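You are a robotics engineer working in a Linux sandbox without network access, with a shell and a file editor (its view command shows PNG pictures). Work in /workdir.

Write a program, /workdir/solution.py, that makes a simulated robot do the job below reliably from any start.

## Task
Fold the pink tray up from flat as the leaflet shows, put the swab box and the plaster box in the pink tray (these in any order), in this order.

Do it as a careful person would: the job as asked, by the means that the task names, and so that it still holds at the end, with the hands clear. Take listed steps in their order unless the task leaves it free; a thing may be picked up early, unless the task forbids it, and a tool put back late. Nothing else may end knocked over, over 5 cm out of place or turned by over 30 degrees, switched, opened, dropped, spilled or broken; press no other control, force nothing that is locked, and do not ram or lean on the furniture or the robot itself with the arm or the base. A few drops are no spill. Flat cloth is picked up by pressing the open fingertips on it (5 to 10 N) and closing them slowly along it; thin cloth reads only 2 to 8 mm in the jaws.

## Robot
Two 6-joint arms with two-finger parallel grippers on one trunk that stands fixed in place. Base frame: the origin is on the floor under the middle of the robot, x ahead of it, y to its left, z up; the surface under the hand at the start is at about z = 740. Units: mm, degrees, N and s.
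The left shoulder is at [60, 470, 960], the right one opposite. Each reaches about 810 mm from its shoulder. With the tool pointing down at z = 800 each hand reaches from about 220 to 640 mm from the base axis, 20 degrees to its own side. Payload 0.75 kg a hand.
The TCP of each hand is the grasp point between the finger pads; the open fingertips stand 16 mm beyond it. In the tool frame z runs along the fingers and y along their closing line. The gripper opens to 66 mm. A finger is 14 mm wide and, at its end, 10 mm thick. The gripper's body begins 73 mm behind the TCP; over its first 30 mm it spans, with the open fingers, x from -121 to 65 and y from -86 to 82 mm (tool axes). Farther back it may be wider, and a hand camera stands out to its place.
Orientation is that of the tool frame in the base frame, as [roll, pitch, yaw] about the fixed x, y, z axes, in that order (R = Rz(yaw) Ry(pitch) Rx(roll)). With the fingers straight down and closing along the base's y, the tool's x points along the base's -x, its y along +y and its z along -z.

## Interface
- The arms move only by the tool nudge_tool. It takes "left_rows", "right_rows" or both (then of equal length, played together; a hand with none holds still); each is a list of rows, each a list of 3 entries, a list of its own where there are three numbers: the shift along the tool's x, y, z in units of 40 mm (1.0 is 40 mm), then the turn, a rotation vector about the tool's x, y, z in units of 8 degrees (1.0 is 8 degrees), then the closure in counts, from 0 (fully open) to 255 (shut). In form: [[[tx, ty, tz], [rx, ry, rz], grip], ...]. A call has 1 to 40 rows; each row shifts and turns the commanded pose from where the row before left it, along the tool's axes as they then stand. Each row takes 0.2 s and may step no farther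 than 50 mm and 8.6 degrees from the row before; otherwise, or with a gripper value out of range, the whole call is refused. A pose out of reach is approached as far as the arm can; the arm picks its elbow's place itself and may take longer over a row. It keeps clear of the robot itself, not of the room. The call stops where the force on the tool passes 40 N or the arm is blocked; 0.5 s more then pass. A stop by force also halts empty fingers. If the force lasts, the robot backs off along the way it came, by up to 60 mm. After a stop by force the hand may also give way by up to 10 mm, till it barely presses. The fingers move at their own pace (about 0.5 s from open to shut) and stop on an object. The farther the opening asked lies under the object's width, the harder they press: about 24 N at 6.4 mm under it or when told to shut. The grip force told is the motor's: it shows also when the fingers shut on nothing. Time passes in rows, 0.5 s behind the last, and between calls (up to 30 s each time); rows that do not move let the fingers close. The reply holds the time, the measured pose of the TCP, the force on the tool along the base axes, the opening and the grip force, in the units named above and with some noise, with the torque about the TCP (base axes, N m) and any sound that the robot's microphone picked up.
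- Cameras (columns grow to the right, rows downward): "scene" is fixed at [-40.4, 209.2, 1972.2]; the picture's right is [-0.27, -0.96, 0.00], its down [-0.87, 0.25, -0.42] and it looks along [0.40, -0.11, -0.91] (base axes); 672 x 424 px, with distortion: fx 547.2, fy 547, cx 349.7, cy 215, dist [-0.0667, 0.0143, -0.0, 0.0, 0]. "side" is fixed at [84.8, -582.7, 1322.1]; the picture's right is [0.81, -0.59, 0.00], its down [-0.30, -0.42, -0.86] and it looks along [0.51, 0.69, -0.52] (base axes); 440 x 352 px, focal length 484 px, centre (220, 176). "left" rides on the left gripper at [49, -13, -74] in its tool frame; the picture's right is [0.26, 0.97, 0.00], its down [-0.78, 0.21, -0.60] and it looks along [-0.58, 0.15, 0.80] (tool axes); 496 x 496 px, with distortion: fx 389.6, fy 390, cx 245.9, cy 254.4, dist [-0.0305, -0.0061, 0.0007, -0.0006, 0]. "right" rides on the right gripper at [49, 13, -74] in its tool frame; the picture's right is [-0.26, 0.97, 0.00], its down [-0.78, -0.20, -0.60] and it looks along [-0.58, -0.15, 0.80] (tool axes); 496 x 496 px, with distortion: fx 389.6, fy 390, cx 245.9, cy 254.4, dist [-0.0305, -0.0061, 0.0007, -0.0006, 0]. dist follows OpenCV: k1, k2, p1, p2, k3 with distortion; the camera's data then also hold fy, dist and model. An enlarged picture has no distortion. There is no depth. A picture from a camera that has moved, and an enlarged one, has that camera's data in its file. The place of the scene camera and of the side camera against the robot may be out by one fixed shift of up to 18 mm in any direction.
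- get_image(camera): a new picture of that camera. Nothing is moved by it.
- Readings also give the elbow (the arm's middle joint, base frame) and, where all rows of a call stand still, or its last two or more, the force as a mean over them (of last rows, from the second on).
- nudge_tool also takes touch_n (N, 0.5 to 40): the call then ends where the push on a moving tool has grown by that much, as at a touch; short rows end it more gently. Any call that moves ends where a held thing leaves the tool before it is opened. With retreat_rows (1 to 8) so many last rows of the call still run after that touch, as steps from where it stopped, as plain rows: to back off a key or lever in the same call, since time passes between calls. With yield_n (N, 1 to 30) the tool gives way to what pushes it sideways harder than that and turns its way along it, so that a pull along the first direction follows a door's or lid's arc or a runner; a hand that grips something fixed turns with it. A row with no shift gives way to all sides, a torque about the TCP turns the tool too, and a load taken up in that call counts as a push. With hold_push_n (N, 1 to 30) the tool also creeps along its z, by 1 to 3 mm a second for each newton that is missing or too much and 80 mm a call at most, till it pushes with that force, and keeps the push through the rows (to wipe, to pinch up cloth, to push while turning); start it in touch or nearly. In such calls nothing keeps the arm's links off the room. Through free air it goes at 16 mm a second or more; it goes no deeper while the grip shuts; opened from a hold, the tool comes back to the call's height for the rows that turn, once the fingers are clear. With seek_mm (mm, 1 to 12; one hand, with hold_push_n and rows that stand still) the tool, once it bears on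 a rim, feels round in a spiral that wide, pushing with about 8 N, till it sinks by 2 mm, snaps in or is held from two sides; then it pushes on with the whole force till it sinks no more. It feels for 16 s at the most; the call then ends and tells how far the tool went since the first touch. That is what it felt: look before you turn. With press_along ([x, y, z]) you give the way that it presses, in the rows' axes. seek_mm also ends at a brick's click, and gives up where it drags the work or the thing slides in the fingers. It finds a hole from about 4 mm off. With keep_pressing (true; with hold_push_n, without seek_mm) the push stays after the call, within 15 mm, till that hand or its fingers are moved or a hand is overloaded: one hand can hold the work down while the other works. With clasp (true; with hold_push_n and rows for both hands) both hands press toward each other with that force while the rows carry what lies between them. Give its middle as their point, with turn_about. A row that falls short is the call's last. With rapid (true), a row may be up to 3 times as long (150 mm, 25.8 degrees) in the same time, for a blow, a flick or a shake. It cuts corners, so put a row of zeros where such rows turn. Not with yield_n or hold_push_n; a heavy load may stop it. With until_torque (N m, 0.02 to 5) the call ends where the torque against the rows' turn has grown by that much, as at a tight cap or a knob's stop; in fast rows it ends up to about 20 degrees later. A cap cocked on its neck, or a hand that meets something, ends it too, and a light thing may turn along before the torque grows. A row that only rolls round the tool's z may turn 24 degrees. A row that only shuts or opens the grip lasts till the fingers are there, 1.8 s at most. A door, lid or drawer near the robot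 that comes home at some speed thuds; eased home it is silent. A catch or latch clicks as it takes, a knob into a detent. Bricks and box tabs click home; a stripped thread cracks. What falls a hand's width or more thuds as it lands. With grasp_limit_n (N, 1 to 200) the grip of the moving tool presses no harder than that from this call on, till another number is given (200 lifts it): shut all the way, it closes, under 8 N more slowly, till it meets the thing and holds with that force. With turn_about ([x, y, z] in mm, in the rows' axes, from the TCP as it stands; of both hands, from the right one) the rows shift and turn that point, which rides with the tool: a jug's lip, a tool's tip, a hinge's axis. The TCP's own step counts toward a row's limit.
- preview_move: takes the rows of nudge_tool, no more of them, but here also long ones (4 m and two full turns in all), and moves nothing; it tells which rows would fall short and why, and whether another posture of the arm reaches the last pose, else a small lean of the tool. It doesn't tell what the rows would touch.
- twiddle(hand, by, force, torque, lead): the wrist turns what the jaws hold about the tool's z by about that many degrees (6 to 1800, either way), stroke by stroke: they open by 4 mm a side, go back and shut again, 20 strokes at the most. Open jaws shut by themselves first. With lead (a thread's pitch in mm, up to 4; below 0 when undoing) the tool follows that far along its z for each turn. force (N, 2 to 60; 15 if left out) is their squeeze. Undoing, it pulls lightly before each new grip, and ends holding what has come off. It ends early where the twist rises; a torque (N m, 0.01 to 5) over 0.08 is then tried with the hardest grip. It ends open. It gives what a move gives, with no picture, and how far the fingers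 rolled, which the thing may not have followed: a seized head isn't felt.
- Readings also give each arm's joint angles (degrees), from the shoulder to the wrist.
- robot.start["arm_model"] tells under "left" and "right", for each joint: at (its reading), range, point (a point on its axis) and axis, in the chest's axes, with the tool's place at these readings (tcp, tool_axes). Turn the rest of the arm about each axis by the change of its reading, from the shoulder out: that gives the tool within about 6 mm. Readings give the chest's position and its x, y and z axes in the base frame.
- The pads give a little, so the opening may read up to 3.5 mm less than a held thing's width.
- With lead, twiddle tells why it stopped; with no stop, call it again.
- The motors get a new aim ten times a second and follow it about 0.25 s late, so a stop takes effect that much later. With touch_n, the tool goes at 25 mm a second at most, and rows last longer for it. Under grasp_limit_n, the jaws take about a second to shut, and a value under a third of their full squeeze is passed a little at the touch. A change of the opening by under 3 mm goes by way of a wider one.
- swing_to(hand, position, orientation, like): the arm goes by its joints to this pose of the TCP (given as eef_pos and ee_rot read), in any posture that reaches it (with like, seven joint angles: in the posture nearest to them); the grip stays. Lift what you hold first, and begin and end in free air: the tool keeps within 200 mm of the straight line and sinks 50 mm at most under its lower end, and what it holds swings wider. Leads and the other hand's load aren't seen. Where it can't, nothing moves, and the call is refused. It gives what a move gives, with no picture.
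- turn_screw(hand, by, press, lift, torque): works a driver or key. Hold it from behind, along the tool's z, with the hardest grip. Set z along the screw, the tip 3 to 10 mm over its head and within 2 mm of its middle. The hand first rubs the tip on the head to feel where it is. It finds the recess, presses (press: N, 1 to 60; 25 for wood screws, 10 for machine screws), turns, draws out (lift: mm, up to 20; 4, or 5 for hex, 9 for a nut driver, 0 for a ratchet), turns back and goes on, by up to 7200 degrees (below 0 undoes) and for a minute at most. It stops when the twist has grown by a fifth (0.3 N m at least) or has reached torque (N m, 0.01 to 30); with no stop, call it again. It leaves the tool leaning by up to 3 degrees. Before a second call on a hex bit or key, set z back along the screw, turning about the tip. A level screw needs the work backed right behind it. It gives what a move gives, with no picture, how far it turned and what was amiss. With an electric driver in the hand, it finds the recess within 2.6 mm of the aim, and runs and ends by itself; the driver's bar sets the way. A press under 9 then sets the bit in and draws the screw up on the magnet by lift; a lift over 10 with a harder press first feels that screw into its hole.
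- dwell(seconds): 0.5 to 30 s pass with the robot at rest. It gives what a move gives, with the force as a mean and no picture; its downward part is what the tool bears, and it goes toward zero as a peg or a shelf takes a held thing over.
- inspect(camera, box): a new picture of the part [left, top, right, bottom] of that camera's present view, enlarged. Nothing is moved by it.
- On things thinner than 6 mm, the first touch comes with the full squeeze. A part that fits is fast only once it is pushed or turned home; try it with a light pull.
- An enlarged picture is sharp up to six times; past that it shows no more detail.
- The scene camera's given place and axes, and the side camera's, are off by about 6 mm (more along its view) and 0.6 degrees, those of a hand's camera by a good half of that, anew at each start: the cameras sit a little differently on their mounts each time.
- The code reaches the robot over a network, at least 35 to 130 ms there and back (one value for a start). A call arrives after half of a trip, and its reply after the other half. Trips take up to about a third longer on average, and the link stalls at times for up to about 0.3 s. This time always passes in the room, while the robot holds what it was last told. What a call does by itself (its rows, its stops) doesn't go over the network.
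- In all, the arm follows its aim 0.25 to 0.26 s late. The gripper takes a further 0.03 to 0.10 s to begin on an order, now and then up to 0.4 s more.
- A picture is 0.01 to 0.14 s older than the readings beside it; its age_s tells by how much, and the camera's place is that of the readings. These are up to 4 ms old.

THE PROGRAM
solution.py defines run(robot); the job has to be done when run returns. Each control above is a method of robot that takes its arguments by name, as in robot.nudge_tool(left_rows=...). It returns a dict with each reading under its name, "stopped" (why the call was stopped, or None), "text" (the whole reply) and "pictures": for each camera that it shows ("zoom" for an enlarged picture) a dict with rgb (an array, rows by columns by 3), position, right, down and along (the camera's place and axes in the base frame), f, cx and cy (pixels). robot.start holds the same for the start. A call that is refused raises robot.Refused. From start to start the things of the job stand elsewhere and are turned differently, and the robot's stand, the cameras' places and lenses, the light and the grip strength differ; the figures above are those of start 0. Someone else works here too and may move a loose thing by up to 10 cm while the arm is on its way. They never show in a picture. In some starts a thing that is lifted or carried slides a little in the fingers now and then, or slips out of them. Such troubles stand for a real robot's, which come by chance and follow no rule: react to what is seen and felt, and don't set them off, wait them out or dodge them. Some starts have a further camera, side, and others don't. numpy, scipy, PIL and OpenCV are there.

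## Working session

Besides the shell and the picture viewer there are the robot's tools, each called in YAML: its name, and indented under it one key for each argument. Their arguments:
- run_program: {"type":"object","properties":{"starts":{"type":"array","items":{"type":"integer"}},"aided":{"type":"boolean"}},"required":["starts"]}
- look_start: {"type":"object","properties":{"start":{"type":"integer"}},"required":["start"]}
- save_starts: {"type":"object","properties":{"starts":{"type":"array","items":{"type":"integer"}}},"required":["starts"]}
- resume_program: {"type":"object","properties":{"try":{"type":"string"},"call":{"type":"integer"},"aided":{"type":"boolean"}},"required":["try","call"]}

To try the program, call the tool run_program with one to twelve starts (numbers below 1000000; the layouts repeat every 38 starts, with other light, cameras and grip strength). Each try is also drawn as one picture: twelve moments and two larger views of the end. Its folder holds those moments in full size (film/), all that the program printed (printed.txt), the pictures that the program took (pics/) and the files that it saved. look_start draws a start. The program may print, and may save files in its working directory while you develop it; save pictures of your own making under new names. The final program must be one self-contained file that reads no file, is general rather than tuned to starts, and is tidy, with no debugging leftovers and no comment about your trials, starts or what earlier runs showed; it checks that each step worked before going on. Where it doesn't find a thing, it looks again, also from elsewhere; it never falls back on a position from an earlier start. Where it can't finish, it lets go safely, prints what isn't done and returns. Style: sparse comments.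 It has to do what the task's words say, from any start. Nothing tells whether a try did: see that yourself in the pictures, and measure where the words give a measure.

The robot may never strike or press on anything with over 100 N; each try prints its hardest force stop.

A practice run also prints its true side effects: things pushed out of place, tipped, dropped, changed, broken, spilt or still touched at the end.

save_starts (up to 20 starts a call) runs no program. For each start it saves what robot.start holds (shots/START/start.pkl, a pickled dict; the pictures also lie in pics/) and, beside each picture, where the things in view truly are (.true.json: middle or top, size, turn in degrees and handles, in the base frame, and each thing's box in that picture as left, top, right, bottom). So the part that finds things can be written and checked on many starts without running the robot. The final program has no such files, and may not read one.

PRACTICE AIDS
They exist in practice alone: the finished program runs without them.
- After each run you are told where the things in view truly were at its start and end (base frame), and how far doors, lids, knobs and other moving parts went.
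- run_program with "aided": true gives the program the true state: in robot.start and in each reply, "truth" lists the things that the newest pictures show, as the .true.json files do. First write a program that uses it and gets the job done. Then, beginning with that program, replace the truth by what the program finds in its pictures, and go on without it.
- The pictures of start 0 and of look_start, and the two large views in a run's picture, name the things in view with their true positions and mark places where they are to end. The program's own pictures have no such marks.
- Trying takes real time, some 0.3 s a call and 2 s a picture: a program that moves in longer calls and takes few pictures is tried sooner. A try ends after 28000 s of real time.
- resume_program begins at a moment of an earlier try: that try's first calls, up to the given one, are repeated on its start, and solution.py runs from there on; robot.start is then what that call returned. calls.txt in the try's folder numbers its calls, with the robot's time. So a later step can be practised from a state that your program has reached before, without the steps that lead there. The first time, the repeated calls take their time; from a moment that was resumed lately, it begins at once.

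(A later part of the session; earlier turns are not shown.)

```bash
cd /workdir && ls && wc -l src/*.py spy.py && cat spy.py
```

```text
__pycache__
cal.py
core.py
dev.py
full_aided.py
job.py
lib0.py
mot.py
pics
prog.py
runs
see.py
shots
solution.py
spy.py
src
start0
state
tools
view
vis0.py
  296 src/a_core.py
  446 src/b_see.py
  650 src/c_work.py
   78 spy.py
 1470 total
"""practice harness: log.txt (one line per stroke/look) and calls.log (one line per move)"""
import sys,time,pickle
import numpy as np
N='front wall,back wall,left front ear,right front ear,left back ear,right back ear,left outer wall,left wall top,left inner wall,right outer wall,right wall top,right inner wall'.split(',')
KEYS=('time','left_','right_','chest','left joints','right joints','stops so far')
def f(a,d=0): return '['+' '.join(f'{x:.{d}f}' for x in np.ravel(a))+']'
class Spy:
    def __init__(s,r): s._r=r; s.n=0; s.start=r.start; s.Refused=r.Refused; s.T={}; s.t=0; s.note(r.start)
    def note(s,r):
        s.now={t['name'].replace('pink tray ','').replace('pink ',''):t for t in r.get('truth',[])}; s.T.update(s.now); s.t=r.get('time',s.t)
    def __getattr__(s,k):
        def g(**kw):
            r=getattr(s._r,k)(**kw); s.n+=1; s.note(r)
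            ex=' / '.join(l for l in r['text'].split('\n') if not l.startswith(KEYS))
            if (k=='nudge_tool' and ex) or 'heard' in ex or r['stopped']: print('  TEXT',s.n,ex[:200],r['stopped'])
            return r
        return g
    def pose(s):
        if 'tray' not in s.T: return np.zeros(3)
        t=s.T['tray']; c=np.array(t['centre'][:2]); y=t['yaw']; y=y if y<0 else y-180
        a=np.radians(y); u=np.array([np.cos(a),np.sin(a)]); num=den=0
        for n,p in s.now.items():
            if 'wall' in n and ('left' in n or 'right' in n) and 'pivot' in p and 'tray' in s.now:
                d=np.array(p['pivot'][:2])-c; l=d@u; num+=l*(u[0]*d[1]-u[1]*d[0]); den+=l*l
        return np.r_[c,y+(np.degrees(num/den) if den else 0)]
    def angles(s): return np.array([s.T.get(n,{}).get('now',0) for n in N])
    def box(s,n):
        t=s.T.get(n); return np.r_[t['centre'],t['yaw']%180,t['tilt']] if t else np.zeros(5)
def wrap(g):
    run,Body,Job,Eyes,Frame=(g[k] for k in('run','Body','Job','Eyes','Frame')); S={}
    def patch(c,name,new):
        old=getattr(c,name); setattr(c,name,lambda *a,**k:new(old,*a,**k))
    def init(old,job,robot): old(job,robot); S['job']=job
    def move(old,body,*h):
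        busy=[a for a in body.arms if a.plan]; fr=sys._getframe(2)
        if fr.f_code.co_name=='then': fr=fr.f_back
        try: return old(body,*h)
        finally:
            r=S['r']; T=Frame(S['job'].eyes.tray); A=r.angles()
            if busy:
                S['log'].write(f"{r.n} {fr.f_code.co_name}:{fr.f_lineno} "+' '.join(f"{a.name[0]}{f(T.local(a.point()))} e{f((a.point()-a.point(q=a.aim))@T.axes)} F{f(-a.force@T.axes)} w{a.width:.0f}" for a in busy)+f" | {f(r.pose())} {f(A)}"+''.join(' '+f(r.box(n)) for n in('swab box','plaster box') if n in r.now and S.get('name') in('pack','slide_box'))+'\n')
                S['trace'].append(A)
    def attempt(old,job,stroke,*args):
        S['trace']=[]; S['name']=stroke.__name__; r=S['r']; n=r.n
        ok=old(job,stroke,*args); tr=np.array(S['trace'] or [r.angles()]); ch=np.flatnonzero(np.ptp(tr,axis=0)>9)
        print(f"{n}-{r.n} t{r.t:.0f} {stroke.__name__}",*[a.name if hasattr(a,'name') else f(a) if np.ndim(a)==1 else '' if np.ndim(a) else a if isinstance(a,str) else f'{a:.0f}' for a in args],'FAILED' if ok else '',' '.join(''.join(w[0] for w in N[i].split()).upper()+f'^{tr[:,i].max():.0f}' for i in ch))
        return ok
    def fit_tray(old,e,*a):
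        ok=old(e,*a); r=S['r']; d=e.tray[3:]-r.angles()
        print(f"    see {f(e.tray[:3])} d{f(e.tray[:3]-r.pose(),1)} "+(f"true{f(r.angles())} "+' '.join(f'{i}:{x:+.0f}' for i,x in enumerate(d) if abs(x)>4) if r.T else f(e.tray[3:]))+f" m{S.get('m',0):.2f}",'' if ok else 'NOMATCH'); return ok
    def match(old,v,*a): S['m']=old(v,*a); S.setdefault('ms',{})[a[0]]=S['m']; return S['m']
    def survey(old,e):
        old(e); r=S['r']; off=(e.tray[:3]-r.pose())[:2]
        print('    boxes',*[f"{f(b)} m{S['ms'][n]:.2f}"+(f" d{f(np.r_[b[:2]-off-r.box(n)[:2],(b[2]-r.box(n)[3]+90)%180-90])} z{r.box(n)[2]:.0f} t{r.box(n)[4]:.0f}" if r.T else '') for n,b in e.boxes.items()])
    def hover(old,h,arm,name,*a):
        b=old(h,arm,name,*a); print(f"    hover d{f((b-h.eyes.boxes[name])[:3],1)} m{S['m']:.2f}"); return b
    def flap(old,e,arm,a):
        t=old(e,arm,a); i=g['FLAPS'][arm.side]; print(f"    FLAP {S['r'].n} {f(t[i])} true {f(S['r'].angles()[np.array(i)-3])} d{f(t[:2]-e.tray[:2],1)}"); return t
    def bench(old,job): old(job); print('bench',f(job.bench),job.lifter.name,'shift',f(job.eyes.shift))
    import os,re
    m=re.search(r'start(\d+)',os.getcwd()); mode=int(m[1])//38 if m else 0
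    def pinch(old,h,arm,tray):
        if mode not in(3,4) or arm.side>0 or S.get('forced'): return old(h,arm,tray)
        S['forced']=1; print('FORCED failure',mode)
        if mode==3: arm.line(tray(88.4,0,16),tray.tool(90),opening=9,rows=6); arm.wait(2); h.move('left the tool')
        arm.line(arm.point(q=arm.aim)-8*tray.axes[:,0]+8*g['Z'],opening=66,rows=3); arm.wait(2); h.move('left the tool'); arm.rise(85); h.move()
    patch(g['Hands'],'pinch_flap',pinch)
    fe=g['fit_errors']
    def fit_errors(arm,sights,touches):
        e=fe(arm,sights,touches); print('  cal',arm.name,len(sights),None if e is None else f"off{f(e[:6],1)} sag{f(e[7:11],2)} bp{f(e[12:15],1)} mp{f(e[15:18],1)}"); return e
    g['fit_errors']=fit_errors
    for c,n,new in((Job,'__init__',init),(Body,'move',move),(Job,'attempt',attempt),(Eyes,'fit_tray',fit_tray),(g['View'],'match',match),(Eyes,'survey',survey),(g['Hands'],'hover',hover),(Job,'choose_bench',bench),(Eyes,'flap_in_hand',flap)): patch(c,n,new)
    def spied(robot):
        out=sys.stdout; sys.stdout=open('log.txt','w',buffering=1); S.update(r=Spy(robot),log=open('calls.log','w',buffering=1),trace=[]); t=time.time()
        try: run(S['r'])
        finally: print(f"END calls {S['r'].n} t{S['r'].t:.0f} real {time.time()-t:.0f} cpu {time.process_time():.0f} clicks {S['job'].body.clicks}"); sys.stdout=out
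    spied.S=S
    return spied
```

```bash
cd /workdir && cat src/a_core.py
```

```text
"""Folds the pink tray from its flat blank and packs the two boxes into it."""
import itertools
import re

import cv2
import numpy as np
from scipy import ndimage
from scipy.spatial.transform import Rotation

TABLE = 740.
X, Y, Z = np.eye(3)
TCP, TIP = 0 * Z, 16 * Z
SIGNS = (-1, 1)


class Trouble(Exception):
    """A step cannot go on."""


class OutOfReach(Trouble):
    pass


def turn(degrees):
    return Rotation.from_rotvec(np.radians(degrees)).as_matrix()


def turn_of(matrix):
    return np.degrees(Rotation.from_matrix(matrix).as_rotvec())


def sin(degrees):
    return np.sin(np.radians(degrees))


def cos(degrees):
    return np.cos(np.radians(degrees))


def about_y(a):
    return np.array([[cos(a), 0, sin(a)], [0, 1, 0], [-sin(a), 0, cos(a)]])


def about_z(a):
    return np.array([[cos(a), -sin(a), 0], [sin(a), cos(a), 0], [0, 0, 1]])


def unit(vector):
    return vector / np.linalg.norm(vector)


class Frame:
    """A place on the table with axes u and v. Side -1 mirrors u, so that one stroke serves both arms."""

    def __init__(self, pose, side=1):
        self.pose, self.side = np.array(pose[:3], float), side
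        self.origin = np.array([pose[0], pose[1], TABLE])
        self.axes = about_z(pose[2]) * [side, 1, 1]

    def __call__(self, *point):
        return self.world(np.array(point, float))

    def world(self, points):
        return self.origin + points @ self.axes.T

    def local(self, points):
        return (points - self.origin) @ self.axes

    def tool(self, heading, lean_u=0, lean_v=0):
        """Fingers down, camera side toward heading, wrist leaning by so many degrees."""
        return self.axes @ turn([-lean_v, lean_u, 0]) @ about_z(heading) * [1, -self.side, -1]


def corner(tool, toward=-Z):
    """The corner or edge of the shut fingertips that lies farthest toward a direction."""
    return TIP + np.clip(toward @ tool * 30, -1, 1) * [6.5, 8.5, 0]


# ---------------------------------------------------------------- arms

UPPER_ARM, FOREARM, HAND = np.array([59.5, 0, 300]), 300., 199.8
LOWEST = np.array([-170, -100, 16, -150, 6, -171])
HIGHEST = np.array([170, 67, 172, 150, 122, 171])
GIVE = np.array([.34, .16, .16, .9, .29, 1.8])
PLAY = np.array([.08, .85, .2, .2, .25, .2])
DRAG = np.array([.07, .16, .2, .08, .12, .05])


def chain(q):
    """Joint places and axes, TCP and tool axes, all from the shoulder."""
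    waist = about_z(q[0])
    upper = waist @ about_y(q[1])
    fore = upper @ about_y(q[2])
    rolled = fore @ about_z(q[3])
    tool = rolled @ about_y(q[4]) @ about_z(q[5])
    elbow = upper @ UPPER_ARM
    wrist = elbow + FOREARM * fore[:, 2]
    places = np.array([0 * Z, 0 * Z, elbow, elbow, wrist, wrist])
    axes = np.array([Z, waist[:, 1], waist[:, 1], fore[:, 2], rolled[:, 1], tool[:, 2]])
    return places, axes, wrist + HAND * tool[:, 2], tool


def joints_for(tcp, tool):
    wrist = tcp - HAND * tool[:, 2]
    upper = np.linalg.norm(UPPER_ARM)
    bend = (wrist @ wrist - upper ** 2 - FOREARM ** 2) / (2 * upper * FOREARM)
    bend = np.degrees(np.arccos(np.clip(bend, -1, 1)))
    waist, slope, inner, crank = np.degrees(np.arctan2(
        [wrist[1], np.hypot(*wrist[:2]), FOREARM * sin(bend), UPPER_ARM[0]],
        [wrist[0], wrist[2], upper + FOREARM * cos(bend), UPPER_ARM[2]]))
    m = (about_z(waist) @ about_y(slope - inner + bend)).T @ tool
    hand = np.arctan2([m[1, 2], np.hypot(m[0, 2], m[1, 2]), m[2, 1]], [m[0, 2], m[2, 2], -m[2, 0]])
    return np.r_[waist, slope - inner - crank, bend + crank, np.degrees(hand)]


def torques(q, force, torque=np.zeros(3)):
    places, axes, tcp, _ = chain(q)
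    return np.cross(axes, tcp - places) @ force / 1000 + axes @ torque


def weight_torques(q):
    places, axes, _, tool = chain(q)
    masses = ((8, places[2] / 2, 1), (7.5, (places[2] + places[4]) / 2, 2), (10, places[4] + 110 * tool[:, 2], 4))
    arms = sum(n * (np.arange(6) <= last)[:, None] * (middle - places) for n, middle, last in masses)
    return (axes * np.cross(arms, -Z)).sum(1) / 1000


class Arm:
    """Plans in true coordinates and offsets joint errors, play and softness in its commands."""

    def __init__(self, name, reply):
        self.name = name
        self.side = -1 if name == 'left' else 1
        self.shoulder = np.array(reply['chest position']) + [60, -470 * self.side, 0]
        self.gaze = np.array(reply['pictures'][name]['along'])
        self.errors = np.zeros(21)
        self.play, self.slack, self.plan = PLAY.copy(), np.zeros(6), []
        self.pin, self.woods = None, []
        self.read(reply)
        self.gaze = self.gaze @ self.read_pose[1]
        self.command = self.sent = self.aim = self.q
        self.bend = np.zeros(6)
        self.opening, self.push = self.told = self.width, np.zeros(3)

    def read(self, reply):
        get = lambda key: np.array(reply[f'{self.name}_{key}'], float)
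        self.read_pose = get('eef_pos'), Rotation.from_euler('xyz', get('ee_rot'), degrees=True).as_matrix()
        self.q = joints_for(self.read_pose[0] - self.shoulder, self.read_pose[1])
        self.force, self.torque, self.width = get('contact_force'), get('ft_torque'), float(get('width'))

    def pose(self, q=None, errors=None):
        q = self.q if q is None else q
        e = self.errors if errors is None else errors
        tcp, tool = chain(q + e[:6] + e[6:12] * weight_torques(q))[2:]
        return self.shoulder + e[12:15] + tcp, tool

    def point(self, at=TIP, q=None):
        tcp, tool = self.pose(q)
        return tcp + tool @ at

    def solve(self, point, tool, at=TIP, give=22):
        """Joint angles; where the arm is too short the wrist leans up to give degrees toward the shoulder."""
        e = self.errors
        axis = unit(np.cross(point - self.shoulder, Z))
        for lean in np.arange(0, give + .1, .25):
            leaning = turn(lean * axis) @ tool
            q = joints_for(point - leaning @ at - self.shoulder - e[12:15], leaning)
            q = q - e[:6] - e[6:12] * weight_torques(q)
            if q[1] < HIGHEST[1] - 2 and q[2] > LOWEST[2] + 5:
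                break
        return q

    def reaches(self, q, margin=0):
        return bool((q > LOWEST + margin).all() and (q < HIGHEST - margin).all())

    def add(self, q, opening=None, push=None):
        if not self.reaches(q):
            raise OutOfReach(f'the {self.name} hand cannot reach its work')
        self.aim = q
        self.opening = self.opening if opening is None else opening
        self.push = self.push if push is None else np.array(push, float)
        self.plan.append((q, self.opening, self.push))

    def line(self, point=None, tool=None, at=TIP, opening=None, push=None, step=20, rows=1):
        start, before, opened, pushed = self.point(at, self.aim), self.pose(self.aim)[1], self.opening, self.push
        shift = 0 * start if point is None else point - start
        spin = 0 * start if tool is None else turn_of(before.T @ tool)
        more = 0 * start if push is None else push - pushed
        rows = int(np.ceil(max(rows, np.linalg.norm(shift) / step, np.linalg.norm(spin) / 5, np.linalg.norm(more) / 4)))
        for k in np.arange(1, rows + 1) / rows:
            self.add(self.solve(start + k * shift, before @ turn(k * spin), at),
                     None if opening is None else opened + k * (opening - opened), pushed + k * more)

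    def swing(self, point, tool, at=TIP, opening=None):
        """A quick straight move through free air; the hand turns the way its joints allow."""
        start, first, last = self.point(at, self.aim), self.aim, self.solve(point, tool, at)
        change = np.abs(last - first)
        rows = int(np.ceil(max(1, np.linalg.norm(point - start) / 28, change[:3].max() / 4, change.max() / 6)))
        for k in np.arange(1, rows + 1) / rows:
            between = self.pose(first + k * (last - first))[1]
            self.add(self.solve(start + k * (point - start), between, at), opening, 0 * Z)

    def rise(self, height, step=15):
        point, self.pin = self.point(q=self.aim), None
        if self.push.any():
            point = self.point()
            self.line(point, push=self.push * Z, rows=2)
            self.line(point + Z, push=0 * Z, rows=3)
        if point[2] < TABLE + height:
            self.line(np.r_[point[:2], TABLE + height], step=step)

    def wait(self, rows):
        for _ in range(rows):
            self.add(self.aim)

    def row(self, q, opening, push):
        bend = GIVE * torques(q, push)
        loading = (bend - self.bend) * (np.abs(bend) > np.abs(self.bend))
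        self.slack = np.clip(self.slack + (q - self.sent + loading) / (.3 if push.any() else .12), -1, 1)
        self.sent, self.bend, self.told = q, bend, (opening, push)
        command = q + bend + (self.play + DRAG) * self.slack
        place, axes = chain(self.command)[2:]
        while True:
            tcp, tool = chain(command)[2:]
            shift, spin = (tcp - place) @ axes / 40, turn_of(axes.T @ tool) / 8
            if np.linalg.norm(shift) < 1.2 and np.linalg.norm(spin) < 1.05:
                break
            command = command + .1 * (self.command - command)
        self.command = command
        return [shift.tolist(), spin.tolist(), int(np.clip(round(255 * (1 - opening / 66)), 0, 255))]

    def forget(self):
        """Drops what is planned but not yet sent."""
        self.plan = []
        self.aim, self.opening, self.push = self.sent, *self.told

    def learn(self, cut_short):
        if cut_short:
            self.command = self.sent = self.q
            self.slack, self.bend, self.told = np.zeros(6), np.zeros(6), (self.told[0], np.zeros(3))
            self.forget()
        if cut_short or self.push.any():
            return
        bent = GIVE * torques(self.q, self.force, self.torque)
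        miss = (self.q - bent - self.command + self.play * self.slack) / (1 + (bent / .4) ** 2)
        self.command = self.command + .3 * miss
        self.play = np.clip(self.play - .1 * miss * self.slack, 0, 1.5)


class Body:
    def __init__(self, robot):
        self.robot, self.clicks = robot, 0
        self.arms = Arm('left', robot.start), Arm('right', robot.start)

    def on(self, side):
        return self.arms[int(side > 0)]

    def call(self, control, **arguments):
        try:
            reply = getattr(self.robot, control)(**arguments)
        except self.robot.Refused as refusal:
            raise Trouble(f'{control} was refused ({refusal})')
        self.clicks += sum(line.count('click') for line in reply['text'].splitlines() if line.startswith('heard'))
        return reply

    def move(self, harmless=None, jolts=2):
        """Plays both arms' plans together. A stop is trouble, unless it is harmless or a jolt to a pinning finger."""
        busy = [arm for arm in self.arms if arm.plan]
        length = max((len(arm.plan) for arm in busy), default=0)
        plans = {arm: arm.plan + arm.plan[-1:] * (length - len(arm.plan)) for arm in busy}
        for arm in busy:
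            arm.plan = []
        for first in range(0, length, 40):
            rows = {f'{arm.name}_rows': [arm.row(*step) for step in plans[arm][first:first + 40]] for arm in busy}
            reply = self.call('nudge_tool', **rows)
            cut_short = reply['stopped'] or ('out of reach' in reply['text'] and 'out of reach')
            for arm in self.arms:
                arm.read(reply)
                if reply['stopped'] or arm in busy:
                    arm.learn(cut_short)
            if not cut_short:
                continue
            holder = next((arm for arm in self.arms if arm.pin), None)
            if holder and jolts:
                for share in .25, .5, .75, 1:
                    holder.add(holder.pin[0], 0, share * holder.pin[1])
                self.move(jolts=0)
                jolt = re.search(rf'row (\d+) \({holder.name} hand\): the force', cut_short)
                if jolt and holder not in busy:
                    for step in plans[busy[0]][first + int(jolt[1]) - 1:]:
                        busy[0].add(*step)
                    return self.move(harmless, jolts - 1)
            if harmless and harmless in cut_short:
                return False
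            raise Trouble(f'a move was cut short ({cut_short})')
        return True
```

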